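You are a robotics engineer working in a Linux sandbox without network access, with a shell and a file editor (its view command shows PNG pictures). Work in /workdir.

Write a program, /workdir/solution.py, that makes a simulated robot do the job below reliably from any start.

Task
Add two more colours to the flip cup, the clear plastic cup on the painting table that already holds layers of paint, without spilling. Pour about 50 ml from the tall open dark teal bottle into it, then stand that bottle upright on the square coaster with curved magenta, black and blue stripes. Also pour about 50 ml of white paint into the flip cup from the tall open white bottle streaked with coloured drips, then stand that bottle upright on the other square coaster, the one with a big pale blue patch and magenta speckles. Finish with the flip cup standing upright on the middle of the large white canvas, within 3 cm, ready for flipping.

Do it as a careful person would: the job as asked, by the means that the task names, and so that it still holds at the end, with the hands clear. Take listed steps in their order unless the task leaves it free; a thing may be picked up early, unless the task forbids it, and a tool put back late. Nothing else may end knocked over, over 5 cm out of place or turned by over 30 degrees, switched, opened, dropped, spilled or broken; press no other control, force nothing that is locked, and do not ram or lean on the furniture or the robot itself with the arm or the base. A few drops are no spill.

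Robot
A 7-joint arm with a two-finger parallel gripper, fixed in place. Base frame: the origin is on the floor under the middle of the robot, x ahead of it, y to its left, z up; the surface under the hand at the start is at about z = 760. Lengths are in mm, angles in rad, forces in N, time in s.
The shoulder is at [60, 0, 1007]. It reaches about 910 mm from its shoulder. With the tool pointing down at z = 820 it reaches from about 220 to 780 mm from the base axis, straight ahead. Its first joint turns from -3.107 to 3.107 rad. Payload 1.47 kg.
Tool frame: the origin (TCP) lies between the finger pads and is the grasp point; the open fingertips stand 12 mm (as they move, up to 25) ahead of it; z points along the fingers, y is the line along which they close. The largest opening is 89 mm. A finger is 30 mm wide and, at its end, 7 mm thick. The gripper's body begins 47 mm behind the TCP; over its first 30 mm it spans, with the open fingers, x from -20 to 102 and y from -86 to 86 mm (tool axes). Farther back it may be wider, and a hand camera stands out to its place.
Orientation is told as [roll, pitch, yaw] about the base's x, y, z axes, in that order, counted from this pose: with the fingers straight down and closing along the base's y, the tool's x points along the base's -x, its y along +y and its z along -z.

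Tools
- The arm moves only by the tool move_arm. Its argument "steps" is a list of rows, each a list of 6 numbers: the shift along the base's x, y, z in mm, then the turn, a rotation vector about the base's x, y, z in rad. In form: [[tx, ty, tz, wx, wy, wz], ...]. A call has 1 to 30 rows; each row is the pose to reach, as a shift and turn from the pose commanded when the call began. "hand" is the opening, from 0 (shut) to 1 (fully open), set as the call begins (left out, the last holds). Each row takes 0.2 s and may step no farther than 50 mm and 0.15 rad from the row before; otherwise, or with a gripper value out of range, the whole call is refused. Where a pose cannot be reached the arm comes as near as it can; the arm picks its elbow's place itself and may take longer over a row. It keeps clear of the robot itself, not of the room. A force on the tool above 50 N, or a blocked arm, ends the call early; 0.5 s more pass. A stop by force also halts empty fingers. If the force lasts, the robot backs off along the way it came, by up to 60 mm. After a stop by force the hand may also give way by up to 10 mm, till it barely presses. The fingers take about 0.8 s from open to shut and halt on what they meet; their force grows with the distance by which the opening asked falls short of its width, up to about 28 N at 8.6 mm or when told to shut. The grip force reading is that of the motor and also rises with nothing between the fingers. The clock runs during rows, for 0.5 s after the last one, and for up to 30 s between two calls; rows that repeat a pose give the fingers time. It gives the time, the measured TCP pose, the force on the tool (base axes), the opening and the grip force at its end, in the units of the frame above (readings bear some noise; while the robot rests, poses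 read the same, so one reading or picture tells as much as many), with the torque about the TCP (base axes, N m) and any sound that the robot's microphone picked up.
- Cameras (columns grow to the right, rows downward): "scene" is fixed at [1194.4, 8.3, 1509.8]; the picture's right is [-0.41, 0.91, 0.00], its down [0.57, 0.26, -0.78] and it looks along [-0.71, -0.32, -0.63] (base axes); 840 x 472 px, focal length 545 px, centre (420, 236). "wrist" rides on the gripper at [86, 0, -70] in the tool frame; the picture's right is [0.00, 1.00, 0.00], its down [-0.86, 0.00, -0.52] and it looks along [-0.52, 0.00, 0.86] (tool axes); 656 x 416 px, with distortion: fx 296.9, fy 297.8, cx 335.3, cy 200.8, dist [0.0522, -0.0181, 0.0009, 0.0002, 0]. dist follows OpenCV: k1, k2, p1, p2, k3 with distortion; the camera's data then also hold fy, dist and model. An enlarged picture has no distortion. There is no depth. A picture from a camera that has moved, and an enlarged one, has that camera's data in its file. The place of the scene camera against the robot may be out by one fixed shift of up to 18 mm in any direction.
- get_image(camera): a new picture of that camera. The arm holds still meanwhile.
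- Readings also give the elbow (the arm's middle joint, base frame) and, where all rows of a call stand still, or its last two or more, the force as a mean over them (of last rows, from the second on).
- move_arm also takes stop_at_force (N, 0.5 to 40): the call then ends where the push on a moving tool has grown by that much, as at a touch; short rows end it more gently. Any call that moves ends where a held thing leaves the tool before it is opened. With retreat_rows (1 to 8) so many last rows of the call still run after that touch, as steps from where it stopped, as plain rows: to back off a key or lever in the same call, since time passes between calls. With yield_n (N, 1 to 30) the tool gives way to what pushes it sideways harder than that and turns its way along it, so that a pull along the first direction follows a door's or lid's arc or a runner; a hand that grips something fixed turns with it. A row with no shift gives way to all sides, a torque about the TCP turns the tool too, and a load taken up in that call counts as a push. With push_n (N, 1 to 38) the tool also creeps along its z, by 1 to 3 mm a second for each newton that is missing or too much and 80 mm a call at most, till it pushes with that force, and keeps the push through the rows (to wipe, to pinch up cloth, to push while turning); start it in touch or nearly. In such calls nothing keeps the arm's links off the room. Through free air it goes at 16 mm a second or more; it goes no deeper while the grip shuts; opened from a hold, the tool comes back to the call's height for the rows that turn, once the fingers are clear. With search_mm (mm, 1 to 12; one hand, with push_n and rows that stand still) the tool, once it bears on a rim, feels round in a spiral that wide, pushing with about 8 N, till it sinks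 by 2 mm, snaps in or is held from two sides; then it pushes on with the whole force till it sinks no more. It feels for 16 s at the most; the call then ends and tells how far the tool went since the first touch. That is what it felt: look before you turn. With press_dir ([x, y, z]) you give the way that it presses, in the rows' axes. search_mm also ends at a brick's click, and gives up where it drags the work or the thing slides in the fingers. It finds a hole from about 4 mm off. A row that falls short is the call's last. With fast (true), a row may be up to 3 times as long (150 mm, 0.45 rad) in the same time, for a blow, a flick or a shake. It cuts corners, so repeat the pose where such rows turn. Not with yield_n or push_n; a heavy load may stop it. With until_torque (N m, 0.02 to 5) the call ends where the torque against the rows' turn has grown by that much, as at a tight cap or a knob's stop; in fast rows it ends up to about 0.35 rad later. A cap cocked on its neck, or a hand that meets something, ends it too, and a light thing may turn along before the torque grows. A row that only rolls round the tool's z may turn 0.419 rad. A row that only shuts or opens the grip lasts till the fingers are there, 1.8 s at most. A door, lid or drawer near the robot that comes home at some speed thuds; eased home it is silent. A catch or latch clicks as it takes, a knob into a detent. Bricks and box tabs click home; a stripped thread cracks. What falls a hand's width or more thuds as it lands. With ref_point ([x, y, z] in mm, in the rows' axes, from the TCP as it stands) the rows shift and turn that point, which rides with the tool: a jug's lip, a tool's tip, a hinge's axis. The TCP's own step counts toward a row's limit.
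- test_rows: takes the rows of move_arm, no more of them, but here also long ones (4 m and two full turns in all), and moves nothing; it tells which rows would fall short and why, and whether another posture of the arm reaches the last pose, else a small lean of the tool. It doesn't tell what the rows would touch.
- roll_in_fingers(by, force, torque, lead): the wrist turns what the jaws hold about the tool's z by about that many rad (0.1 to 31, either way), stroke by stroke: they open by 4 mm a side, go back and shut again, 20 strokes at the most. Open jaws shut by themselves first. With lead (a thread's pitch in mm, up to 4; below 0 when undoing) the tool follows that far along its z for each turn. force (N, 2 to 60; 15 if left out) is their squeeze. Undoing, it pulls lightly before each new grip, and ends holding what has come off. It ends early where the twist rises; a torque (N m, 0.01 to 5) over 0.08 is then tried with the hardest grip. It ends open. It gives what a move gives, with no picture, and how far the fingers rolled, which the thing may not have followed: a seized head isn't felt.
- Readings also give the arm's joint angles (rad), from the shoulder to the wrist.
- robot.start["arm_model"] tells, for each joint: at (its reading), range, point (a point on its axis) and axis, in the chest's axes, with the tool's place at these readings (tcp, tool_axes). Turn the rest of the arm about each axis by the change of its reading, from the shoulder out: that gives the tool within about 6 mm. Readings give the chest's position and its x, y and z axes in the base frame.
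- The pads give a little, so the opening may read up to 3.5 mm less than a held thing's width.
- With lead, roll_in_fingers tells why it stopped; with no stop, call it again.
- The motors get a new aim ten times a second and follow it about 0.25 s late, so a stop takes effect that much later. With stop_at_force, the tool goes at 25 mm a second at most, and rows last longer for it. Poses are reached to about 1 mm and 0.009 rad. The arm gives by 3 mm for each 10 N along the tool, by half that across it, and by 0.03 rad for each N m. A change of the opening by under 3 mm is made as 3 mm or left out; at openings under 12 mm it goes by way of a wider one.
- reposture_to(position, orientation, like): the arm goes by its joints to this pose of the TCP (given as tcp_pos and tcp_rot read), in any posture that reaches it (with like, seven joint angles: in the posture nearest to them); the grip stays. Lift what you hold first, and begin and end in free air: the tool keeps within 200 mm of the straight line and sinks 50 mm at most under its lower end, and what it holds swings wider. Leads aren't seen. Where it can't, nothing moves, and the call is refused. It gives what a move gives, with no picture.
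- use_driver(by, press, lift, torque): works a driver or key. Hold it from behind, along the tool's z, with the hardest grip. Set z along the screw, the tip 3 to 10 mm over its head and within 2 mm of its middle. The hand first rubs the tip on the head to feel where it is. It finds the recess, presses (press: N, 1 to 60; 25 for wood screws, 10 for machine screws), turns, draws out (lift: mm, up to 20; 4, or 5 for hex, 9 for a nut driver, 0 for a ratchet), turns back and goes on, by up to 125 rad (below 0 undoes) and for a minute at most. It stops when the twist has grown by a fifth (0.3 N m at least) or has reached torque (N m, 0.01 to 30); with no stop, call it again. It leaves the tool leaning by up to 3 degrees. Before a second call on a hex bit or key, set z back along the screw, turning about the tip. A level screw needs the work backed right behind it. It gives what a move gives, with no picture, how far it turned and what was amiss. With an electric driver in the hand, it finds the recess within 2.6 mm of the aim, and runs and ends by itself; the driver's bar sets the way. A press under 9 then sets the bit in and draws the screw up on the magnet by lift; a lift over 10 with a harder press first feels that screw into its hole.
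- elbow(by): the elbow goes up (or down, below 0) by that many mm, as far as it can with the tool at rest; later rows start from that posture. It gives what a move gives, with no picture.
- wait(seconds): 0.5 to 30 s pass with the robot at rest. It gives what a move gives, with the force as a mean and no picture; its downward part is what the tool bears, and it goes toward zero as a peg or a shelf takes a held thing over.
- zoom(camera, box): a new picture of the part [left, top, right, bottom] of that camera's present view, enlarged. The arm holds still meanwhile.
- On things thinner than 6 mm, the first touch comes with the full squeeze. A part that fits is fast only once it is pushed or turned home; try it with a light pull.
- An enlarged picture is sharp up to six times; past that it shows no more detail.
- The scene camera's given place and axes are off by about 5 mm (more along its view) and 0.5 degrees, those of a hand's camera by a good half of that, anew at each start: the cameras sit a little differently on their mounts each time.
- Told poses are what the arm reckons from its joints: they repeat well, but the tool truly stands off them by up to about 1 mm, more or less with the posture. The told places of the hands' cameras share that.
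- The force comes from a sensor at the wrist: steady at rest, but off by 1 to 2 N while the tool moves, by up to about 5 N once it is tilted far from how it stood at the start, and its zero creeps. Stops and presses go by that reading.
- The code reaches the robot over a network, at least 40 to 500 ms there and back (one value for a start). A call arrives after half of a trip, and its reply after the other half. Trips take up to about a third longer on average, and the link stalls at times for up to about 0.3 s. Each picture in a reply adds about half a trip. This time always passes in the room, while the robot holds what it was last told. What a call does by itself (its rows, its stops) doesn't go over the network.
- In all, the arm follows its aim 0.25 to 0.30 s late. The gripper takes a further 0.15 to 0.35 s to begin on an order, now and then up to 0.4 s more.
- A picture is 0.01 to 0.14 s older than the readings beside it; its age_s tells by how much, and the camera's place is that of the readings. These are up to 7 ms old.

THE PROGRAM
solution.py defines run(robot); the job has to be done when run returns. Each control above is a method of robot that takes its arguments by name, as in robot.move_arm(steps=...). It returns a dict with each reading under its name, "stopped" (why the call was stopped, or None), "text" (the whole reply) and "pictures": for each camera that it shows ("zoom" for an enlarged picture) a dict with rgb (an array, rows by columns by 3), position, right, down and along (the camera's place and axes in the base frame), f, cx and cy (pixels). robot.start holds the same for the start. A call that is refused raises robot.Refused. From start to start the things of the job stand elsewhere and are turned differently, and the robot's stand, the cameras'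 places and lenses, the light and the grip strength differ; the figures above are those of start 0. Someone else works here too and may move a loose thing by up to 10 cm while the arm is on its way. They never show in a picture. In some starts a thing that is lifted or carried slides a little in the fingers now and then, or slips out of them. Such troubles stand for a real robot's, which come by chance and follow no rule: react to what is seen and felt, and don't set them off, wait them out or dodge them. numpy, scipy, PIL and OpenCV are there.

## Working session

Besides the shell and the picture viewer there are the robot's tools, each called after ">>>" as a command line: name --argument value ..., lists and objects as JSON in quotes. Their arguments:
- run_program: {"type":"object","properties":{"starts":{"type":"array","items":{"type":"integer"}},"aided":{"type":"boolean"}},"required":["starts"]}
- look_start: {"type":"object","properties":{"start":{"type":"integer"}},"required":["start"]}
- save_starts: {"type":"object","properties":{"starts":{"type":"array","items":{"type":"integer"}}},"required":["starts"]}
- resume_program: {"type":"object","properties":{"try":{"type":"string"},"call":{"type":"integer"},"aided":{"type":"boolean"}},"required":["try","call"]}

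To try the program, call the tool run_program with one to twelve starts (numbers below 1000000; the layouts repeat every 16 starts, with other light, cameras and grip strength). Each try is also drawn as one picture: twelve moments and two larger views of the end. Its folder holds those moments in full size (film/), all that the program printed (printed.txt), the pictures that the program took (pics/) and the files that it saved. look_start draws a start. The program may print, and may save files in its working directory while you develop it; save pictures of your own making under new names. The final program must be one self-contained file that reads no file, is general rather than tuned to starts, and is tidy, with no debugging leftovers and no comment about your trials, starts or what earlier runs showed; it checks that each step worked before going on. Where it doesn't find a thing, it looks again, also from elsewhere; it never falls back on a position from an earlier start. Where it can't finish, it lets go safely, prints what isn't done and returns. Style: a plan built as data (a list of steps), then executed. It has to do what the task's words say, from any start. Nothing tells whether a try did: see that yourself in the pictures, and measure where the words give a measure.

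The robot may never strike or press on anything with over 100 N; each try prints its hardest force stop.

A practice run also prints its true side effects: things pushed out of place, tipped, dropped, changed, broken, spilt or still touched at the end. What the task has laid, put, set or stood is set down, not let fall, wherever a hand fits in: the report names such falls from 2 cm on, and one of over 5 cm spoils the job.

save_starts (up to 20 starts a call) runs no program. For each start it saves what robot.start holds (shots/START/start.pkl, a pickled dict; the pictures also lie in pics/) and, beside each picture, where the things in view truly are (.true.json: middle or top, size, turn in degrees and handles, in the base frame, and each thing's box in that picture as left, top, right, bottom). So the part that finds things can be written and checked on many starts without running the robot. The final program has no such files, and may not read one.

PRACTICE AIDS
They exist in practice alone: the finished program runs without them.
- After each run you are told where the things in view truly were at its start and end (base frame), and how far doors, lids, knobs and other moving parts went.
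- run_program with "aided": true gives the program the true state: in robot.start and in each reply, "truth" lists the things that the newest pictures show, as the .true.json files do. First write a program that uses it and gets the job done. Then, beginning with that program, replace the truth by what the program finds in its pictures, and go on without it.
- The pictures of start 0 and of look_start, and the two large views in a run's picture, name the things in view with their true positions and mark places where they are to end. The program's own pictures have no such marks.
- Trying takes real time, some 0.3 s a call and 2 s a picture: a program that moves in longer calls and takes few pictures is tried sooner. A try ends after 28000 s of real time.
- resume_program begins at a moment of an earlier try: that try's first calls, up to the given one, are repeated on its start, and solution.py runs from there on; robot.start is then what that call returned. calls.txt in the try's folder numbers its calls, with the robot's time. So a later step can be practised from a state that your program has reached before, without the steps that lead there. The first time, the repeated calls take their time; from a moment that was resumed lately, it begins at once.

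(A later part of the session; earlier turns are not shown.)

```bash
cd /workdir && cat src/p4_job.py && cat src/dbg.py
```

```text
# ---------------------------------------------------------------- the job

STATIONS = ([(390, 1330, 1.12, np.radians(-60 + 24 * k), 0.55 * (-1) ** k) for k in range(6)]
            + [(650, 1310, 0.85, np.radians(55 - 22 * k), -0.45 * (-1) ** k) for k in range(6)])
OFF_CENTRE = {STRIPED: 16.0, SPECKLED: 16.0, CANVAS: 20.0, CLEARING: np.inf}
MOVED = 15.0


@dataclass
class Load:
    """What the hand holds, and the pose that it was taken from."""
    hold: Hold
    grip: Grip
    origin: np.ndarray
    width: float
    weight: float = 0.0


class Job:
    """The actions of the plan, and what is known about the table."""

    def __init__(self, robot):
        self.driver = Driver(robot)
        self.eyes = Eyes(robot, self.driver.tool())
        self.arm = Arm(robot.start)
        self.planner = Planner(self.arm)
        self.layout, self.stands, self.clearings = None, {}, None
        self.load, self.poured = None, {TEAL: 0.0, WHITE: 0.0}

    # moving

    def move(self, poses, grip, **pace):
        self.driver.go(*grip.tool(np.reshape(poses, (-1, 6))), **pace)

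    def pose(self):
        return self.load.grip.pose(*self.driver.aim)

    def carry(self, route):
        self.move(legs(route, (10,) * (len(route) - 1)), self.load.grip)

    def plan(self, step, later):
        """A way to do a step that leaves a way to do the next ones with the same vessel."""
        steps = [step, *itertools.takewhile(lambda other: other.action in ("pour", "stand"), later)]
        places = {CUP: self.layout.places[CUP], **{name: stand.pose[:3] for name, stand in self.stands.items()}}
        grip = self.load.grip if self.load else Grip.usual(step.thing)
        return self.planner.plan([(each.action, places.get(each.goal)) for each in steps],
                                 self.driver.q, grip.pose(*self.driver.aim), grip, self.layout)

    def rise(self):
        """Takes the empty hand straight up, then high over the table."""
        if self.driver.aim[0][2] < SAFE_HEIGHT - 5:
            self.driver.shift((SAFE_HEIGHT - self.driver.aim[0][2]) * UP)
        if self.driver.aim[0][2] < HUB_HEIGHT - 40:
            self.driver.shift(self.planner.rise(self.driver.q, *self.driver.aim) - self.driver.aim[0])

    def travel(self, q):
        way = self.planner.transit(self.driver.q, q)
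        for posture, position, axes in zip(way, *self.arm.forward(way)[:2]):
            self.driver.reposture(position, axes, posture)

    # looking

    def look_from(self, radius, height, pitch, outward, yaw):
        """Two raw views side by side from high over the table."""
        outward = min(outward, bearing(self.arm.post - self.arm.shoulder[:2]) - 0.3)
        place = np.append(self.arm.shoulder[:2], height) + radius * heading(outward)
        self.travel(self.planner.lookout(self.driver.q, place, outward + yaw, pitch))
        first, (position, axes) = self.eyes.raw(), self.driver.aim
        sides = np.array([50, -50])[:, None] * axes[:, 1]
        postures, reached = self.arm.follow(np.tile(self.driver.q, (2, 1)), position + sides, np.array([axes, axes]))
        self.driver.shift(sides[np.where(reached, self.planner.aloft_cost(postures), np.inf).argmin()])
        return [first, self.eyes.raw()]

    def sight(self, view, open_to=None):
        """A view less what the held vessel hides."""
        open_to = np.ones(view.image.shape[:2], np.float32) if open_to is None else open_to
        if self.load:
            position, axes = self.driver.aim
            frame = axes @ self.load.grip.axes.T
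            open_to = without_vessel(open_to, view.within(position - frame @ self.load.grip.offset, frame), self.load.grip.name)
        return Sight(view, open_to)

    def wrist_sight(self):
        """A new view from the hand, which also tells how what it holds has slid in the fingers."""
        view = self.eyes.wrist()
        if self.load:
            if self.driver.width < self.load.width - 8:
                raise Trouble(f"the {self.load.grip.name} has left the fingers")
            self.load.grip = self.load.hold.measure(self.eyes.in_hand(view))
        return self.sight(view, self.eyes.past_fingers)

    def find(self, name, sights):
        score, foot = find_again(name, sights, self.layout, 0.08)
        if score < SEEN:
            raise Trouble(f"the {name} is not seen standing where it should")
        self.layout = self.layout.moved(name, foot)
        return foot

    def glance(self, names):
        """Looks from afar whether someone has moved any of these vessels."""
        for name in names:
            if not self.load or name != self.load.grip.name:
                last = self.layout.places[name]
                sight = self.sight(self.eyes.scene(last + 0.8 * VESSELS[name].height * UP))
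                score, foot = find_again(name, [sight], self.layout, 0.2)
                if score > SEEN + 0.1 and apart_by(foot, last) > MOVED:
                    self.layout = self.layout.moved(name, foot)

    def follow(self, goal, sights):
        """The middle of a stand, as these sights and the scene camera show it."""
        stand = self.stands[goal]
        stand.follow(sights + [self.sight(self.eyes.scene(stand.pose[:3]))])
        return stand.pose[:3]

    def verify(self, step, sights):
        off = apart_by(self.find(step.thing, sights), self.follow(step.goal, sights))
        if off > OFF_CENTRE[step.goal]:
            raise Trouble(f"the {step.thing} stands {off:.0f} mm off the middle of the {step.goal}")

    def learn(self, survey):
        """Takes in what a survey shows; tells what it lacks."""
        places = {}
        for name in VESSELS:
            score, foot = find_again(name, survey.sights, self.layout, 0.08) if self.layout else (0.0, None)
            foot = foot if score > SEEN else survey.vessel(name, places.values())
            if foot is not None:
                places[name] = foot
        if not self.layout:
            found = {**survey.coasters(), CANVAS: survey.canvas()}
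            self.stands.update({name: stand for name, stand in found.items() if stand})
        missing = [name for name in (*VESSELS, STRIPED, SPECKLED, CANVAS) if name not in {**places, **self.stands}]
        if not missing:
            flat = {name: self.stands[name].pose[:3] for name in (STRIPED, SPECKLED)}
            self.layout = Layout(survey.clutter({**flat, **places}, self.stands[CANVAS], self.arm), places)
            self.clearings = survey.clearings()
        return missing

    # gripping

    def approach(self, route, grip):
        """Brings the open hand around a vessel, looking as it goes; backs out if the vessel turns out to be elsewhere."""
        hub, above, before, pose = route
        stops = [above, *legs([above, before], (int((above[2] - before[2]) / 70) + 1,)), grip.backed_off(pose, 50)]
        shift, gone = np.zeros(6), [hub]
        for stop in stops:
            self.move(stop + shift, grip)
            gone.append(stop + shift)
            shift[:3] = self.find(grip.name, [self.wrist_sight()]) - pose[:3]
            if np.linalg.norm(shift) > MOVED:
                self.move(gone[::-1], grip)
                return False
        self.move([stops[-1] + shift, pose + shift], grip, step=10)
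        return True

    def close(self, name):
        """Shuts the fingers on a bottle, or little by little on the thin cup."""
        for width in (79, 76, 73, 70, 67) if name == CUP else (0,):
            self.driver.hand(width, 5 if width else 8)
            if self.driver.reading["grasp_force"] > 9 and max(66, width + 1) < self.driver.width < 84:
                return
        self.release()
        raise Trouble(f"the fingers did not close on the {name}")

    def lower(self):
        """Lowers the held vessel till what is under it bears it."""
        hanging, (position, axes) = self.driver.weigh(0.5), self.driver.aim
        for _ in range(4):
            if not self.driver.glide((position - 45 * UP)[None], axes[None], step=3, stop_at_force=2):
                break
            if hanging - self.driver.weigh(0.5) > 0.8:
                return
        raise Trouble(f"nothing was felt under the {self.load.grip.name}")

    def release(self):
        """Opens the hand and draws it back."""
        if self.load:
            self.layout = self.layout.moved(self.load.grip.name, self.standing_place())
        self.load = None
        self.driver.hand(Driver.OPEN)
        self.driver.shift(-80 * self.driver.aim[1][:, 2])

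    def standing_place(self):
        """Where the held vessel's foot is, at the height of the surface nearest to it."""
        foot = self.pose()[:3]
        tops = np.array([TABLE] + [stand.pose[2] for stand in self.stands.values() if apart_by(stand.pose, foot) < 150])
        return np.append(foot[:2], tops[np.abs(tops - foot[2]).argmin()])

    def let_go(self):
        """Puts what is held back where it came from, and takes the hand clear."""
        if self.load and self.driver.width > self.load.width - 8:
            pose, origin = self.pose(), self.load.origin
            try:
                route = self.planner.plan([("stand", origin[:3])], self.driver.q, pose, self.load.grip, self.layout)["to stand"]
            except Trouble:
                origin[3] = pose[3] + (origin[3] - pose[3] + np.pi) % (2 * np.pi) - np.pi
                route = [pose, raised(pose, max(0, SAFE_HEIGHT - 35 - pose[2])), raised(origin, 275), raised(origin, 25)]
            self.carry(route)
            self.lower()
        if self.load:
            self.release()
        self.rise()

    # the actions

    def survey(self, _step, _later):
        self.rise()
        views, missing = [], ["table"]
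        for fan in (1.0, -1.4):
            for radius, height, pitch, offset, yaw in STATIONS:
                outward = bearing(self.eyes.whole_scene.hit(UP, TABLE) - self.arm.shoulder) + fan * offset
                with contextlib.suppress(Trouble):
                    views += self.look_from(radius, height, pitch, outward, yaw)
            if len(views) >= len(STATIONS):
                missing = self.learn(Survey(self.eyes.calibrate(views), self.eyes.past_fingers))
            if not missing:
                return
        raise Trouble("not found: " + ", ".join(missing))

    def make_room(self, _step, later):
        """Further steps that shift the cup, if there would be too little room to pour into it where it stands."""
        bottles = {pour.thing: self.stands[stand.goal].pose[:3] for pour, stand in zip(later, later[1:]) if pour.action == "pour"}
        cup = self.layout.places[CUP]
        here = self.planner.cramping(cup, bottles, self.layout)
        if here < 7 or any(step.goal == CLEARING for step in later):
            return []
        taken = [self.layout.places[TEAL], self.layout.places[WHITE], self.stands[STRIPED].pose, self.stands[SPECKLED].pose]
        spots = self.clearings[np.min([apart_by(self.clearings, place) for place in taken], 0) > 125]
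        spots = peaks(spots, -apart_by(spots, cup), 45, 24)
        costs = [self.planner.cramping(spot, bottles, self.layout) + apart_by(spot, cup) / 250 for spot in spots]
        if min(costs, default=np.inf) >= here - 1:
            return []
        self.stands[CLEARING] = Stand(np.append(spots[np.argmin(costs)], 0))
        return [Step("pick", CUP), Step("stand", CUP, CLEARING)]

    def pick(self, step, later):
        grip = Grip.usual(step.thing)
        for _ in range(4):
            self.rise()
            self.glance(VESSELS)
            way = self.plan(step, later)
            self.travel(way["q"])
            if self.planner.confirms(self.driver.q, way["pick"], grip, self.layout) and self.approach(way["pick"], grip):
                break
        else:
            raise Trouble(f"the hand did not get around the {step.thing}")
        empty = self.driver.weigh(1)
        self.close(step.thing)
        hold = Hold(grip, self.eyes.in_hand(self.eyes.wrist()))
        self.load = Load(hold, grip, grip.pose(*self.driver.aim), self.driver.width)
        self.move(raised(self.pose(), 20), grip, step=8)
        self.load.weight = self.driver.weigh(1) - empty
        if self.load.weight < 1:
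            raise Trouble(f"the {step.thing} does not hang in the fingers")

    def pour(self, step, later):
        for _ in range(5):
            self.wrist_sight()
            self.glance(VESSELS)
            way = self.plan(step, later)
            self.carry(way["to cup"])
            if Pouring(self, way["pour"]).run(step.amount):
                return
        raise Trouble(f"the {CUP} did not stay under the {step.thing}")

    def stand(self, step, _later):
        for _ in range(5):
            sight = self.wrist_sight()
            self.glance(VESSELS)
            spot = self.follow(step.goal, [sight]).copy()
            way = self.plan(step, [])
            route = way["to stand"]
            for part in (route[:-1], route[-2:]):
                self.carry(part)
                if apart_by(self.follow(step.goal, [self.wrist_sight()]), spot) > 6:
                    break
            else:
                break
        else:
            raise Trouble(f"the {step.goal} did not stay in place")
        self.move(route[-1], self.load.grip)
        self.lower()
        self.release()
        sights = [self.wrist_sight()]
        self.driver.shift(way["leave"][2, :3] - way["leave"][1, :3])
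        self.verify(step, sights + [self.wrist_sight()])

    def inspect(self, step, _later):
        self.rise()
        place = self.layout.places[step.thing]
        radius = np.clip(apart_by(place, self.arm.shoulder) - 150, 390, 650)
        views = self.look_from(radius, 1310, 0.85, bearing(place - self.arm.shoulder), 0.0)
        self.verify(step, [self.sight(view.corrected(self.eyes.errors["wrist"]), self.eyes.past_fingers) for view in views])


class Pouring:
    """Tips the held bottle over the cup. The flow is followed by the bottle's weight, the result read off the cup."""

    NUDGE, TILT_PER_NEWTON = 0.01, 0.042
    SHORTFALL = 8.0

    def __init__(self, job, style):
        self.job, self.driver, self.load, self.style = job, job.driver, job.load, style
        self.name, self.cup = job.load.grip.name, job.layout.places[CUP]

    def tilt(self):
        return np.arccos(np.clip(self.driver.aim[1][2] @ self.load.grip.axes[2], -1, 1))

    def tools(self, tilts):
        return self.load.grip.tool(pouring_poses(VESSELS[self.name], self.cup, self.style, np.asarray(tilts)))

    def tip(self, tilt):
        self.driver.go(*self.tools(np.linspace(self.tilt(), tilt, 20)))

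    def nudge(self, tilts):
        stopped = self.driver.send(*self.tools(tilts))
        if stopped:
            raise Trouble(f"the {self.name} was held up while pouring: {stopped}")

    def cup_moved(self):
        return apart_by(self.job.layout.places[CUP], self.cup) > MOVED

    def look(self):
        """Finds the cup again from the hand and tells how much it holds; NaN if that does not show."""
        self.tip(LOOK_TILT)
        self.driver.weigh(3)
        sight = self.job.wrist_sight()
        foot = self.job.find(CUP, [sight])
        score, level = paint_level([self.job.sight(self.job.eyes.close_up("wrist", sight.view, foot + 85 * UP))], foot)
        return cup_volume(level) if score > 0.15 else np.nan

    def dose(self, wanted):
        """Tips the bottle on in small steps till paint runs, and back as it has lost the wanted amount; gives that loss."""
        tilt, lost, rate = self.tilt(), 0.0, 0.0
        while tilt < LAST_TILT:
            tilt, since, before = tilt + self.NUDGE, self.driver.clock, rate
            self.nudge([tilt])
            times, amounts = [], []
            while len(times) < 3 or rate > 0:
                period = -self.driver.clock
                amounts.append(-self.driver.weigh(0.5) / PAINT_WEIGHT)
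                times.append(self.driver.clock)
                period += times[-1]
                if len(times) > 1:
                    rate = np.polyfit(times[-4:], amounts[-4:], 1)[0]
                    rate *= rate > 2
                now = lost + (0.6 * before + 0.3 * rate) * (times[0] - since) + amounts[-1] - amounts[0]
                spare = (wanted - now) / max(rate, 1.0) - period - 0.15
                if spare < period:
                    self.nudge([tilt] * int(max(0, spare) / 0.2 + 0.5) + [tilt - 0.12])
                    self.driver.weigh(2)
                    return max(wanted, now + rate * (period + 0.15)), tilt
            lost = now if now > 10 else max(0, now - 2)
        return lost, tilt

    def run(self, amount):
        """Pours what is still to be poured and brings the bottle upright; tells whether the cup stayed for it."""
        poured = self.job.poured
        start = VESSELS[self.name].brim_tilt - self.TILT_PER_NEWTON * self.load.weight - 0.11
        try:
            held = self.look()
            for _ in range(4):
                if poured[self.name] > amount - self.SHORTFALL:
                    return True
                if self.cup_moved():
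                    return False
                self.cup = self.job.layout.places[CUP]
                self.tip(start - 0.1)
                self.job.wrist_sight()
                self.job.glance([CUP])
                if self.cup_moved():
                    return False
                self.tip(start)
                felt, tilt = self.dose(amount - 2 - poured[self.name])
                poured[self.name] += felt
                before, held, start = held, self.look(), tilt - 0.03
                if abs(held - before - felt) < 30:
                    poured[self.name] += held - before - felt
            if poured[self.name] > amount - 2 * self.SHORTFALL:
                return True
            raise Trouble(f"only {poured[self.name]:.0f} ml came out of the {self.name}")
        finally:
            self.tip(0.0)


def run(robot):
    job, todo, setbacks = Job(robot), list(PLAN), 0
    while todo and setbacks < 5:
        step = todo[0]
        try:
            todo[:1] = getattr(job, step.action.replace(" ", "_"))(step, todo[1:]) or []
            print(f"done: {step}")
        except (Trouble, robot.Refused) as trouble:
            print(f"failed: {step}: {trouble}")
            setbacks += 1
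            todo[:0] = step.remedy()
            try:
                job.let_go()
            except (Trouble, robot.Refused) as more_trouble:
                print(f"could not let go and get clear: {more_trouble}")
                break
    if todo:
        print("not done:", "; ".join(str(step) for step in todo))
import json, time, pickle, traceback
NAMES={TEAL:'teal paint bottle',WHITE:'white paint bottle',CUP:'flip cup',STRIPED:'magenta and black coaster',SPECKLED:'pale blue and magenta coaster',CANVAS:'large canvas face'}
np.set_printoptions(precision=2,suppress=True,linewidth=200)
class G: clock=0; pic=0; T={}; job=None; weights=[]
def log(*a):
    with open('log.txt','a') as f: print('%6.1f p%03d'%(G.clock,G.pic),*a,file=f)
def true(n):
    t=G.T.get(NAMES.get(n)); return None if t is None else np.array(t.get('centre',t.get('top')),float)
def err(n,p):
    t=true(n); return '' if t is None or p is None else 'err %s'%(np.array(p[:2])-t[:2]).round(1)
class Spy:
    def __init__(s,r): s.r=r; s.start=r.start; s.Refused=r.Refused; s.see(r.start)
    def see(s,x):
        G.clock=x.get('clock',G.clock)
        for t in x.get('truth',[]):
            n=t['name']; k='centre' if 'centre' in t else 'top'; held=G.job and G.job.load and NAMES[G.job.load.grip.name]==n
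            if n in G.T and n in NAMES.values() and not held and np.linalg.norm(np.subtract(t[k],G.T[n][k]))>3: log('TRUTH MOVED',n,G.T[n][k],t[k],t.get('tilt'))
            G.T[n]=t
    def __getattr__(s,n):
        def f(**k):
            try: x=getattr(s.r,n)(**k)
            except s.Refused as e: log('REFUSED',n,str(e)[:150]); raise
            if n in('get_image','zoom'): G.pic+=1
            s.see(x)
            if x.get('stopped'): log('stopped',x['stopped'][:70],x['tcp_pos'],x['wrist_force'],x['gripper_width'])
            if x.get('sound') or x.get('sounds'): log('SOUND',x.get('sound'),x.get('sounds'))
            return x
        return f
def wrap(owner,name,after):
    f=owner[name] if isinstance(owner,dict) else getattr(owner,name)
    def g(*a,**k):
        t=time.process_time(); r=f(*a,**k); G.dt=time.process_time()-t; after(r,*a,**k); return r
    owner.__setitem__(name,g) if isinstance(owner,dict) else setattr(owner,name,g)
def _fa(r,name,sights,layout,margin):
    log('find',name[:5],'scene' if margin>0.15 else 'wrist','%.2f'%r[0],'shift',None if r[1] is None else (r[1]-layout.places[name])[:2].round(1),err(name,r[1]))
wrap(globals(),'find_again',_fa)
wrap(Job,'__init__',lambda r,j,*a: setattr(G,'job',j))
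def _learn(r,j,s):
    log('survey',len(s.sights),'missing',r,'errors',j.eyes.errors['wrist'],j.eyes.errors['scene'],'%.0fs'%G.dt)
    if not r:
        log(*[f'{n[:6]} {err(n,p)}' for n,p in {**j.layout.places,**{n:s.pose for n,s in j.stands.items()}}.items()])
        pickle.dump((j.eyes.errors,j.eyes.past_fingers,j.layout.clutter.corner[:2],j.layout.clutter.heights,j.layout.places,{n:vars(s) for n,s in j.stands.items()}),open('state.pkl','wb'))
wrap(Job,'learn',_learn)
wrap(Job,'make_room',lambda r,j,*a: log('make room',[str(s) for s in r],CLEARING in j.stands and j.stands[CLEARING].pose[:2]-j.layout.places[CUP][:2]))
wrap(Planner,'plan',lambda r,p,acts,q,pose,g,L: log('plan',[a for a,_ in acts],g.name[:5],'cost %.1f e%d %.0fs'%(r['cost'],p.effort,G.dt),r.get('pour','')))
wrap(Job,'travel',lambda r,j,q: np.abs(j.driver.q-q).max()>0.1 and log('travel off',q,j.driver.q))
wrap(Planner,'confirms',lambda r,*a: r or log('not confirmed'))
wrap(Job,'follow',lambda r,j,g,s: log('follow',g[:6],r.round(0),err(g,r),'%.0fs'%G.dt))
wrap(Hold,'measure',lambda r,h,v: log('hold',h.shift,'w',G.job.driver.width))
wrap(Job,'close',lambda r,j,n: log('closed',j.driver.width,j.driver.reading['grasp_force'],j.driver.reading['wrist_force']))
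wrap(Job,'pick',lambda r,j,*a: log('picked weight %.2f'%j.load.weight))
wrap(Job,'lower',lambda r,j: log('lowered',j.pose()))
def _look(r,p):
    log('LEVEL',p.name[:5],'%.1f'%r,'score %.2f'%G.level[0],'cup',p.job.layout.places[CUP]); p.job.eyes.scene(p.cup+80*UP)
wrap(globals(),'paint_level',lambda r,*a: setattr(G,'level',r))
wrap(Pouring,'look',_look)
wrap(Driver,'weigh',lambda r,d,s: G.weights.append((d.clock,s,r,float(np.arccos(np.clip(d.aim[1][2]@G.job.load.grip.axes[2],-1,1))) if G.job.load else 0)))
def _dose(r,p,w): log('DOSE',p.name[:5],'wanted %.1f felt %.1f tilt %.3f'%(w,*r),'weight %.2f'%p.load.weight); json.dump(G.weights,open('weights.json','w'))
wrap(Pouring,'dose',_dose)
wrap(Job,'let_go',lambda r,j: log('let go'))
_run,_print=run,print
def print(*a,**k):
    if 'file' in k: return _print(*a,**k)
    log('##',*a)
    if not str(a[0]).startswith('done'): _print(*a)
def run(robot):
    try: _run(Spy(robot))
    except Exception: log(traceback.format_exc()); raise
    _print('poured',{k[:5]:round(v) for k,v in G.job.poured.items()},'clock',G.clock)
```

```bash
cd /workdir && cat src/p2_vision.py && cat src/p2_camera.py
```

```text
# ---------------------------------------------------------------- outlines in pictures

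SEEN = 0.3
CIRCLE = heading(np.linspace(0, 2 * np.pi, 60, endpoint=False))
SQUARE = np.concatenate([np.array([(0.5, t, 0) for t in np.linspace(-0.47, 0.47, 15)]) @ turn(k * np.pi / 2 * UP).T
                         for k in range(4)])


class Sight:
    """A view, the part of it that nothing known hides, and its edges, blurred and sharp."""

    def __init__(self, view, open_to=None):
        self.view = view
        self.open_to = np.ones(view.image.shape[:2], np.float32) if open_to is None else open_to
        self.edges = [self.edge_field(sigma) for sigma in (2.0, 1.0)]

    def edge_field(self, sigma):
        """For each pixel the direction of the edge through it as a doubled angle, long where the edge is clear."""
        image = blur(np.log(self.view.image + 20), sigma)
        gx, gy = (cv2.Sobel(image, cv2.CV_32F, *order, scale=sigma / 8) for order in ((1, 0), (0, 1)))
        xx, yy, xy = ((a * b).mean(2) for a, b in ((gx, gx), (gy, gy), (gx, gy)))
        strength = np.sqrt(xx + yy) + 1e-6
        scale = self.open_to / (strength * (strength + 0.02))
        return np.dstack([(yy - xx) * scale, -2 * xy * scale])

    def shows(self, points):
        return self.view.sample(self.open_to, points) > 0.99

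    def along_edges(self, outlines, sharp):
        """For each point of closed lines, how well the line runs along an edge there."""
        pixels = self.view.project(outlines)
        tangent = (np.roll(pixels, -1, -2) - np.roll(pixels, 1, -2)) @ (1, 1j)
        doubled = (tangent / (np.abs(tangent) + 1e-9)) ** 2
        found = self.view.sample(self.edges[sharp], outlines)
        return found[..., 0] * doubled.real + found[..., 1] * doubled.imag

    def paint_edge(self, centres, radii):
        """For each point of level circles, how much darker it is just inside than anywhere just outside."""
        pixel = max(0.5, np.linalg.norm(centres[0] - self.view.position) / self.view.focal[0])
        red = np.log(self.view.image[..., 0] + 15)
        inside, *outside = (self.view.sample(red, centres[:, None] + (radii + k * pixel)[:, None, None] * CIRCLE)
                            for k in (-1, 1, 2.4, 3.8))
        return np.clip(np.min(outside, 0) - inside, 0, 0.8)


def pooled(sights, outlines, measure):
    """The mean of a measure over those points of each outline that are in view; lower where few are."""
    total, seen = np.zeros((2, len(outlines)))
    for sight in sights:
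        near = sight.shows(outlines[:, ::10]).any(1)
        if near.any():
            shown = sight.shows(outlines[near])
            total[near] += (measure(sight, near) * shown).mean(1)
            seen[near] += shown.mean(1)
    return total / np.maximum(seen, 0.35 + 0.1 * len(sights))


def outline_score(sights, outlines, sharp):
    return pooled(sights, outlines, lambda sight, near: sight.along_edges(outlines[near], sharp))


def lattice(*axes):
    """All combinations of steps, each axis given as (reach, step)."""
    steps = [np.arange(-reach, reach + step / 2, step) for reach, step in axes]
    return np.stack(np.meshgrid(*steps, indexing="ij"), -1).reshape(-1, len(axes))


def around(point, reach, step):
    return point + lattice((reach, step), (reach, step), (0, 1))


def peaks(places, scores, apart, count):
    """The best places that lie apart from each other."""
    scores, found = scores.copy(), []
    while len(found) < count and np.isfinite(scores).any():
        found.append(places[scores.argmax()])
        scores[apart_by(places, found[-1]) < apart] = -np.inf
    return found


# ---------------------------------------------------------------- the vessels

def rim_of(name):
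    height, radius = VESSELS[name].rim
    return radius * CIRCLE + height * UP


def paint_level(sights, foot):
    """How clearly the edge of the paint shows in a cup that stands about there, how high it is, and the cup's foot."""
    centre = foot + 75 * UP
    for reach, step, span, rung in ((3, 1, 32, 1.6), (1, 0.25, 2.4, 0.4), (0.2, 0.1, 0.6, 0.1)):
        centres = centre + lattice((reach, step), (reach, step), (span, rung))
        radii = VESSELS[CUP].radius(centres[:, 2] - foot[2])
        scores = pooled(sights, centres[:, None] + radii[:, None, None] * CIRCLE,
                        lambda sight, near: sight.paint_edge(centres[near], radii[near]))
        centre = centres[scores.argmax()]
    return scores.max(), centre[2] - foot[2], np.append(centre[:2], foot[2])


def find_paint(sight, foot):
    """The paint level of a cup within reach of a place, found without its rim, which glare may hide."""
    centres = foot + 73 * UP + lattice((110, 2.5), (110, 2.5), (15, 6))
    scores = outline_score([sight], centres[:, None] + VESSELS[CUP].radius(centres[:, 2, None, None] - foot[2]) * CIRCLE, False)
    feet = [foot] + [np.append(centre[:2], foot[2]) for centre in peaks(centres, scores, 4, 8)]
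    return max((paint_level([sight], foot) for foot in feet), key=lambda found: found[0])


def like_flip_cup(sights, foot):
    """From 0 to 1, how far a cup there lets the light table show through its wall and holds paint."""
    wall = foot + (VESSELS[CUP].radius(108) * CIRCLE + 108 * UP)[None]
    light = [sight.view.sample(sight.view.image, wall)[sight.shows(wall), 1] / np.percentile(sight.view.image[::8, ::8], 80)
             for sight in sights]
    clear = np.clip((np.percentile(np.concatenate(light + [[0]]), 60) - 0.35) / 0.2, 0, 1)
    return clear * min(1, 0.3 + 3 * paint_level(sights, foot)[0])


def marks_score(name, sights, feet):
    """How well the ribs, the streaks and the shoulder of a bottle show at each place."""
    height, radius, side, sense = np.array(VESSELS[name].marks).T[..., None]
    total, seen = np.zeros((2, len(feet)))
    for sight in sights:
        half = heading(bearing(sight.view.position - feet[0]) + np.linspace(-1.3, 1.3, 24))
        arcs = feet[:, None] + ((radius * side)[..., None] * half + height[..., None] * UP).reshape(-1, 3)
        shown = sight.shows(arcs)
        total += (sight.along_edges(arcs, True) * shown * np.repeat(sense, len(half))).mean(1)
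        seen += shown.mean(1)
    return total / np.maximum(seen, 0.5)


def vessel_score(name, sights, feet):
    score = np.maximum(0, outline_score(sights, feet[:, None] + rim_of(name), True))
    return np.sqrt(score * np.maximum(0, marks_score(name, sights, feet))) if VESSELS[name].marks else score


def find_vessel(name, sights, feet):
    """Where among the given places a vessel most likely stands, as (score, foot)."""
    found = [(0.0, None)]
    for foot in peaks(feet, outline_score(sights, feet[:, None] + rim_of(name), False), 9, 8):
        for reach, step in ((4, 1), (0.75, 0.25)):
            near = around(foot, reach, step)
            scores = vessel_score(name, sights, near)
            foot = near[scores.argmax()]
        found.append((scores.max() * (like_flip_cup(sights, foot) if name == CUP else 1), foot))
    return max(found, key=lambda pair: pair[0])


def find_again(name, sights, layout, margin):
    """Where a vessel is now, as (score, foot); a new place has to fit better than its last one by a margin."""
    last = layout.places[name]
    feet = around(last, 125, 2.5)
    feet = feet[(layout.gap(feet + 100 * UP, name) > 15) & (apart_by(feet, last) > 8)]
    here, there = find_vessel(name, sights, around(last, 3, 1.5)), find_vessel(name, sights, feet)
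    return there if there[0] > here[0] + margin else here


def without_vessel(open_to, view, name):
    """The open part of a view, told in a vessel's frame, less what the vessel hides."""
    vessel, hidden = VESSELS[name], np.zeros(open_to.shape, np.uint8)
    rings = np.array([(radius + 3) * CIRCLE + height * UP for height, radius in vessel.outline])
    pixels = view.project(rings).astype(np.int32)
    for pair in zip(pixels, pixels[1:]):
        cv2.fillConvexPoly(hidden, cv2.convexHull(np.concatenate(pair)), 1)
    return open_to * (hidden == 0)


class Hold:
    """How the top of a vessel looks as it is gripped, for telling later how it has slid and swung in the fingers.

    Its views are told in the tool's frame.
    """

    def __init__(self, grip, view):
        vessel = VESSELS[grip.name]
        height, radius = vessel.rim
        bands = [(radius + out) * CIRCLE + height * UP for out in np.arange(-2, 1.6, 0.7)]
        if grip.name != CUP:
            near_side = heading(np.pi + np.linspace(-1.2, 1.2, 24))
            bands += [vessel.radius(h) * near_side + h * UP for h in np.arange(height - 45, height, 2.5)]
        points = (np.concatenate(bands) - grip.offset) @ grip.axes
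        pattern = self.edges_at(view, points[None])[0]
        clearest = np.argsort(-np.linalg.norm(pattern, axis=1))[:360:2]
        self.grip, self.points, self.pattern, self.shift = grip, points[clearest], pattern[clearest], np.zeros(2)

    @staticmethod
    def edges_at(view, points):
        sight = Sight(view.shrunk(4))
        return sight.view.sample(sight.edges[True], points)

    def measure(self, view):
        """The grip as it now is; a change counts only if it fits clearly better than none."""
        changes = lattice((15, 0.6), (0.32, 0.008)) - (12, 0)
        tries = self.shift + changes
        swings, slides = turn(tries[:, 1:] * (0, 1, 0)), tries[:, :1] * self.grip.axes[2]
        found = self.edges_at(view, place_points(slides, swings, self.points))
        scores = (found * self.pattern).sum((1, 2)) / (self.pattern ** 2).sum()
        best = (scores - np.abs(changes) @ (0.008, 0.4)).argmax()
        self.shift, axes = tries[best], self.grip.axes @ swings[best].T
        return Grip(self.grip.name, self.grip.offset - axes @ slides[best], axes)


# ---------------------------------------------------------------- the coasters and the canvas

def on_squares(poses, points):
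    """Points of a level thing at each of its poses, given as (x, y, z, turn)."""
    return place_points(poses[:, :3], turn(poses[:, 3:] * UP), points)


def shades(image):
    """Brightness and two colour differences, on a scale that the strength of the light only shifts."""
    red, green, blue = np.moveaxis(np.log(image + 15), -1, 0)
    return np.stack([0.3 * green, red - green, blue - green], -1)


class Stand:
    """A flat place that a vessel is to stand on, at a pose (x, y, z, turn)."""

    def __init__(self, pose):
        self.pose = pose

    def fit(self, _sights):
        """A function that scores poses against the sights; a spot on the table has nothing to be known by."""
        return lambda poses: np.zeros(len(poses))

    def follow(self, sights):
        """Takes a new pose if the sights show the thing clearly somewhere else."""
        fit = self.fit(sights)

        def best(shift, spin):
            pose = self.pose
            for shift, spin in ((shift, spin), ((4, 1), (0.08, 0.02))):
                poses = pose + lattice(shift, shift, (0, 1), spin)
                scores = np.concatenate([fit(part) for part in np.array_split(poses, len(poses) // 1000 + 1)])
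                pose = poses[scores.argmax()]
            return scores.max(), pose

        (here, _), (there, pose) = best((2, 2), (0, 1)), best((120, 5), (0.6, 0.12))
        if there > max(0.6, here + 0.15):
            self.pose = pose


class Canvas(Stand):
    """It is known again by its edges."""

    def __init__(self, corners):
        super().__init__(np.append(corners.mean(0), 0))
        self.corners = corners - self.pose[:3]

    def fit(self, sights):
        edge = legs([*self.corners, self.corners[0]], (20,) * 4)
        coarse = [Sight(sight.view.shrunk(2)) for sight in sights]
        return lambda poses: outline_score(coarse, on_squares(poses, edge), False)


class Coaster(Stand):
    """It is known again by its painted pattern."""

    SPOTS = lattice((45, 7.5), (45, 7.5), (0, 1))

    def __init__(self, pose, image, sheet):
        super().__init__(pose)
        self.pattern = sheet.read(shades(blur(image, 2.5 / sheet.cell)), on_squares(pose[None], self.SPOTS))[0]

    def fit(self, sights):
        sheet = Sheet.around(self.pose, 220, 2.0)
        points = sheet.points(COASTER_TOP)
        layers = [(shades(blur(sight.view.sample(sight.view.image, points), 1.2)), grow(sight.shows(points), -2))
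                  for sight in sights]
        return lambda poses: np.max([self.likeness(*layer, sheet, poses) for layer in layers], 0)

    def likeness(self, image, shown, sheet, poses):
        """How well the pattern fits at each pose, less where little of it shows."""
        points = on_squares(poses, self.SPOTS)
        weights = sheet.read(shown, points)[..., None]
        count = weights.sum(1, keepdims=True) + 1e-3
        x, y = ((v - (v * weights).sum(1, keepdims=True) / count) * weights
                for v in (sheet.read(image, points), self.pattern))
        alike = (x * y).sum((1, 2)) / np.sqrt((x * x).sum((1, 2)) * (y * y).sum((1, 2)) + 1e-3)
        return alike * np.minimum(1, 2 * count.ravel() / len(self.SPOTS)) ** 0.5


def find_coasters(sights, image, sheet, bare):
    """The flat squares painted in magenta and pale blue; the speckled one is blue in the middle, the other not."""
    _, red, blue = np.moveaxis(shades(blur(image * (image[bare].mean() / np.median(image[bare], 0)), 0.8)), -1, 0)
    magenta = np.clip(np.minimum(red, blue) / 0.12, 0, 1) * bare
    pale_blue = np.clip((np.minimum(0, blue) - red) / 0.10, 0, 1) * bare
    both = np.sqrt(blur(magenta, 25 / sheet.cell) * blur(pale_blue, 25 / sheet.cell))
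    painted, bluer = blur(np.maximum(magenta, pale_blue), 6 / sheet.cell), blur(pale_blue - magenta, 14 / sheet.cell)
    found = []
    for place in peaks(sheet.points(COASTER_TOP)[::3, ::3].reshape(-1, 3), both[::3, ::3].ravel(), 80, 6):
        pose = np.append(place, 0)
        for sharp, shift, spin in ((False, (28, 4), (0.8, 0.1)), (True, (3, 0.75), (0.075, 0.025))):
            near = pose + lattice(shift, shift, (0, 1), spin)
            inside = sheet.read(painted, on_squares(near, 0.8 * COASTER_SIDE * SQUARE)).mean(-1)
            scores = outline_score(sights, on_squares(near, COASTER_SIDE * SQUARE), sharp) * inside
            pose = near[scores.argmax()]
        found.append((scores.max() * np.sqrt(sheet.read(both, pose)), pose))
    coasters = {}
    for score, pose in sorted(found, key=lambda pair: -pair[0]):
        name = SPECKLED if sheet.read(bluer, pose) > 0 else STRIPED
        if score > 0.06 and name not in coasters and all(apart_by(pose, c.pose) > 90 for c in coasters.values()):
            coasters[name] = Coaster(pose, image, sheet)
    return coasters


def white_face(image, cell, raised_there):
    """The brightest large plain patch of a picture from above, with its duller parts where they are known raised."""
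    whiteness = image.min(2)
    plain = ndimage.minimum_filter(ndimage.median_filter(whiteness, 3), int(100 / cell))
    white = whiteness > np.where(raised_there, 0.62, 0.86) * plain.max()
    labels, _ = ndimage.label(grow(grow(ndimage.binary_fill_holes(white), -int(30 / cell)), int(30 / cell)))
    return labels == labels.flat[plain.argmax()]


def find_canvas(sights, clouds, surfaces, sheet):
    """The corners of the top of the large, raised, white rectangle, or None."""
    patch = white_face(mosaic(sights, clouds, sheet, TABLE + 100), sheet.cell, False)
    points = np.concatenate([cloud.image[::4, ::4].reshape(-1, 3) for cloud in clouds])
    points = points[(points[:, 2] > TABLE + 10) & (points[:, 2] < TABLE + 150)]
    points = points[sheet.read(patch, points)]
    if len(points) < 200:
        return None
    top = np.median(points[:, 2])
    fine = Sheet.around(sheet.points(top)[patch].mean(0), 440, 4.0)
    level = grow(grow(np.abs(surfaces + TABLE - top) < 14, 4), -4)
    face = white_face(mosaic(sights, clouds, fine, top), fine.cell, sheet.read(level, fine.points(top)))
    hull = cv2.convexHull(np.argwhere(face).astype(np.float32))
    box = cv2.minAreaRect(hull)
    if cv2.contourArea(hull) < 0.92 * np.prod(box[1]) or not 200 < min(box[1]) * fine.cell < 700:
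        return None
    return fine.at(cv2.boxPoints(box), top)


class Survey:
    """What pairs of views from above show of the table."""

    def __init__(self, views, open_to):
        self.sights = [Sight(view, open_to) for view in views[::2]]
        self.clouds = [stereo(a, b, open_to) for a, b in zip(views[::2], views[1::2])]
        self.middle = np.mean([view.position for view in views], 0)
        self.sheet = Sheet.around(self.middle, 850, Clutter.CELL)
        self.surfaces, self.unseen = relief(self.clouds, self.sheet)

    def vessel(self, name, others):
        """Where a vessel stands on the table, away from the other ones, or None."""
        if name == CUP:
            likely = (self.surfaces >= 40) & (self.surfaces <= 130)
            likely = grow(likely & ~grow(grow(likely, -6), 7), 1)
        else:
            likely = grow((self.surfaces >= 170) & (self.surfaces <= 260), 1)
            likely = grow(grow(likely, -3), 1)
        for place in others:
            likely &= apart_by(self.sheet.points(TABLE), place) > 60
        if not likely.any():
            return None
        feet = around(self.sheet.points(TABLE)[likely][:, None], 3.3, 3.3).reshape(-1, 3)
        score, foot = find_vessel(name, self.sights, feet)
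        return foot if score > SEEN else None

    def flat(self):
        return grow(grow(self.surfaces >= 0, 5), -5) & (np.maximum(self.surfaces, self.unseen) < 30)

    def clearings(self):
        """Spots with nothing but table around them."""
        return self.sheet.points(TABLE)[::3, ::3][grow(self.flat() & (self.surfaces < 20), -6)[::3, ::3]]

    def coasters(self):
        fine = Sheet.around(self.middle, 700, 2.0)
        image = mosaic(self.sights, self.clouds, fine, COASTER_TOP)
        bare = self.sheet.read(self.flat(), fine.points(TABLE)) & (image.min(2) > 0)
        return find_coasters(self.sights, image, fine, bare) if bare.any() else {}

    def canvas(self):
        corners = find_canvas(self.sights, self.clouds, self.surfaces, self.sheet)
        return None if corners is None else Canvas(corners)

    def clutter(self, places, canvas, arm):
        """All that stands or may stand on the table, but for the job's vessels and the robot."""
        heights, points = np.maximum(self.surfaces, self.unseen), self.sheet.points(TABLE)
        corners = on_squares(canvas.pose[None], canvas.corners)[0]
        cells = np.round((corners[:, 1::-1] - self.sheet.corner[::-1]) / self.sheet.cell).astype(np.int32)
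        face = cv2.fillConvexPoly(np.zeros(self.sheet.shape, np.uint8), cells, 1) > 0
        heights = np.where(face, np.maximum(canvas.pose[2] - TABLE, self.unseen * ~grow(face, -2)), heights)
        for name, place in places.items():
            distance, floor = apart_by(points, place), max(0, place[2] - COASTER_TOP)
            reach = {TEAL: 54, WHITE: 54, CUP: 62}.get(name, 50)
            tall = (distance < 68) & (heights > 180) & (name in (TEAL, WHITE))
            heights = np.where((distance < reach) | tall, floor, heights)
        heights[apart_by(points, arm.shoulder) < 165] = 0
        return Clutter(self.sheet.corner, heights)

# ---------------------------------------------------------------- cameras

@dataclass
class View:
    """A picture with its camera: axes holds the picture's right, down and along as columns."""
    image: np.ndarray
    position: np.ndarray
    axes: np.ndarray
    focal: np.ndarray
    centre: np.ndarray
    dist: np.ndarray

    @classmethod
    def of(cls, picture):
        axes = Rotation.from_matrix(np.column_stack([picture[k] for k in ("right", "down", "along")])).as_matrix()
        return cls(np.asarray(picture["rgb"], np.float32), np.array(picture["position"], float), axes,
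                   np.array([picture["f"], picture.get("fy", picture["f"])]),
                   np.array([picture["cx"], picture["cy"]]) - 0.5, np.array(picture.get("dist", np.zeros(5))))

    def corrected(self, error):
        """The view with its mount's error, a shift and a turn in the camera's own axes, taken out."""
        return replace(self, position=self.position + self.axes @ error[:3], axes=self.axes @ turn(error[3:] / 500))

    def within(self, origin, axes):
        """The view told in another frame."""
        return replace(self, position=(self.position - origin) @ axes, axes=axes.T @ self.axes)

    def shrunk(self, by):
        image = cv2.resize(self.image, None, fx=1 / by, fy=1 / by, interpolation=cv2.INTER_AREA)
        return replace(self, image=image, focal=self.focal / by, centre=(self.centre + 0.5) / by - 0.5)

    def project(self, points):
        local = (points - self.position) @ self.axes
        depth = np.maximum(local[..., 2], 1e-3)
        x, y = np.clip(local[..., 0] / depth, -1.6, 1.6), np.clip(local[..., 1] / depth, -1.6, 1.6)
        k1, k2, p1, p2, k3 = self.dist
        r2 = x * x + y * y
        k = 1 + r2 * (k1 + r2 * (k2 + r2 * k3))
        return np.stack([x * k + 2 * p1 * x * y + p2 * (r2 + 2 * x * x),
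                         y * k + 2 * p2 * x * y + p1 * (r2 + 2 * y * y)], -1) * self.focal + self.centre

    def sample(self, image, points):
        """What an image in this view's pixels shows at the points; zero outside it."""
        pixels = self.project(points).astype(np.float32)
        rows = pixels.reshape(-1, pixels.shape[-2], 2)
        values = np.concatenate([cv2.remap(image, rows[i:i + 30000], None, cv2.INTER_LINEAR)
                                 for i in range(0, len(rows), 30000)])
        return values.reshape(points.shape[:-1] + image.shape[2:])

    def hit(self, local_rays, height):
        rays = local_rays @ self.axes.T
        return self.position + rays * (height - self.position[2]) / rays[..., 2:]


@dataclass
class Sheet:
    """A level grid of points, on which pictures are laid out as if seen from straight above."""
    corner: np.ndarray
    shape: tuple
    cell: float

    @classmethod
    def around(cls, middle, half, cell):
        count = 2 * int(half / cell) + 1
        return cls(np.array(middle[:2]) - cell * (count // 2), (count, count), cell)

    def at(self, cells, height):
        xy = self.corner + self.cell * np.asarray(cells)
        return np.concatenate([xy, np.full(xy.shape[:-1] + (1,), height)], -1)

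    def points(self, height):
        return self.at(np.moveaxis(np.indices(self.shape), 0, -1), height)

    def read(self, image, points):
        """The values of a map on this sheet under the points."""
        cells = np.round((points[..., :2] - self.corner) / self.cell).astype(int)
        return image[tuple(np.moveaxis(np.clip(cells, 0, np.array(self.shape) - 1), -1, 0))]


def blur(image, sigma):
    return cv2.GaussianBlur(image, (0, 0), sigma)


def grow(mask, cells):
    """The mask widened by so many cells, or narrowed if they are negative."""
    disc = cv2.getStructuringElement(cv2.MORPH_ELLIPSE, (2 * abs(cells) + 1,) * 2)
    return (cv2.dilate if cells > 0 else cv2.erode)(mask.astype(np.uint8), disc) > 0


def texture(view, open_to, sheet, height):
    """The fine pattern that a view shows on a plane, free of its lighting, and where it shows it."""
    points = sheet.points(height)
    seen = view.sample(open_to, points) > 0.99
    grey = view.sample(np.log(blur(view.image.mean(2), 0.7) + 12), points) * seen
    weight = seen.astype(np.float32)
    fine, coarse = (blur(grey, mm / sheet.cell) / (blur(weight, mm / sheet.cell) + 1e-4) for mm in (2.0, 8.0))
    return (fine - coarse) * seen, seen


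def table_matches(views, masks, sheet):
    """Spots on the table that two views both show, as a ray in each of the two cameras."""
    layers = [texture(view, mask, sheet, TABLE) for view, mask in zip(views, masks)]
    images = [np.clip(128 + 500 * pattern, 0, 255).astype(np.uint8) for pattern, _ in layers]
    inner = [grow(seen, -7) for _, seen in layers]
    matches = []
    for a, b in itertools.combinations(range(len(views)), 2):
        shared = inner[a] & inner[b]
        if shared.sum() * sheet.cell ** 2 < 200 ** 2:
            continue
        first = cv2.goodFeaturesToTrack(images[a], 150, 0.02, 9, mask=shared.astype(np.uint8))
        if first is None:
            continue
        second = cv2.calcOpticalFlowPyrLK(images[a], images[b], first, None, winSize=(15, 15), maxLevel=2)[0]
        patches = [np.array([cv2.getRectSubPix(images[k], (13, 13), p[0].tolist()).ravel() for p in spots], float)
                   for k, spots in ((a, first), (b, np.clip(second, 0, min(sheet.shape) - 1)))]
        x, y = (p - p.mean(1, keepdims=True) for p in patches)
        alike = (x * y).sum(1) > 0.88 * np.sqrt((x * x).sum(1) * (y * y).sum(1)) + 300
        rays = [(sheet.at(spots[alike, 0, ::-1], TABLE) - views[k].position) @ views[k].axes
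                for k, spots in ((a, first), (b, second))]
        if alike.sum() >= 8:
            matches.append((a, b, *rays))
    return matches


def mount_errors(views, masks, sheet):
    """The errors of the two cameras' mounts that make all views agree on the table; the scene view is the last."""
    matches = table_matches(views, masks, sheet)

    def misfit(errors):
        fixed = [view.corrected(errors[:6]) for view in views[:-1]] + [views[-1].corrected(errors[6:])]
        gaps = [(fixed[a].hit(one, TABLE) - fixed[b].hit(other, TABLE))[:, :2].ravel() for a, b, one, other in matches]
        return np.concatenate(gaps + [errors * np.repeat((0.5, 0.05), 6)])

    errors = np.zeros(12)
    for scale in (4.0, 1.0, 0.4):
        errors = optimize.least_squares(misfit, errors, loss="cauchy", f_scale=scale, max_nfev=15).x
    return errors[:6], errors[6:]
```

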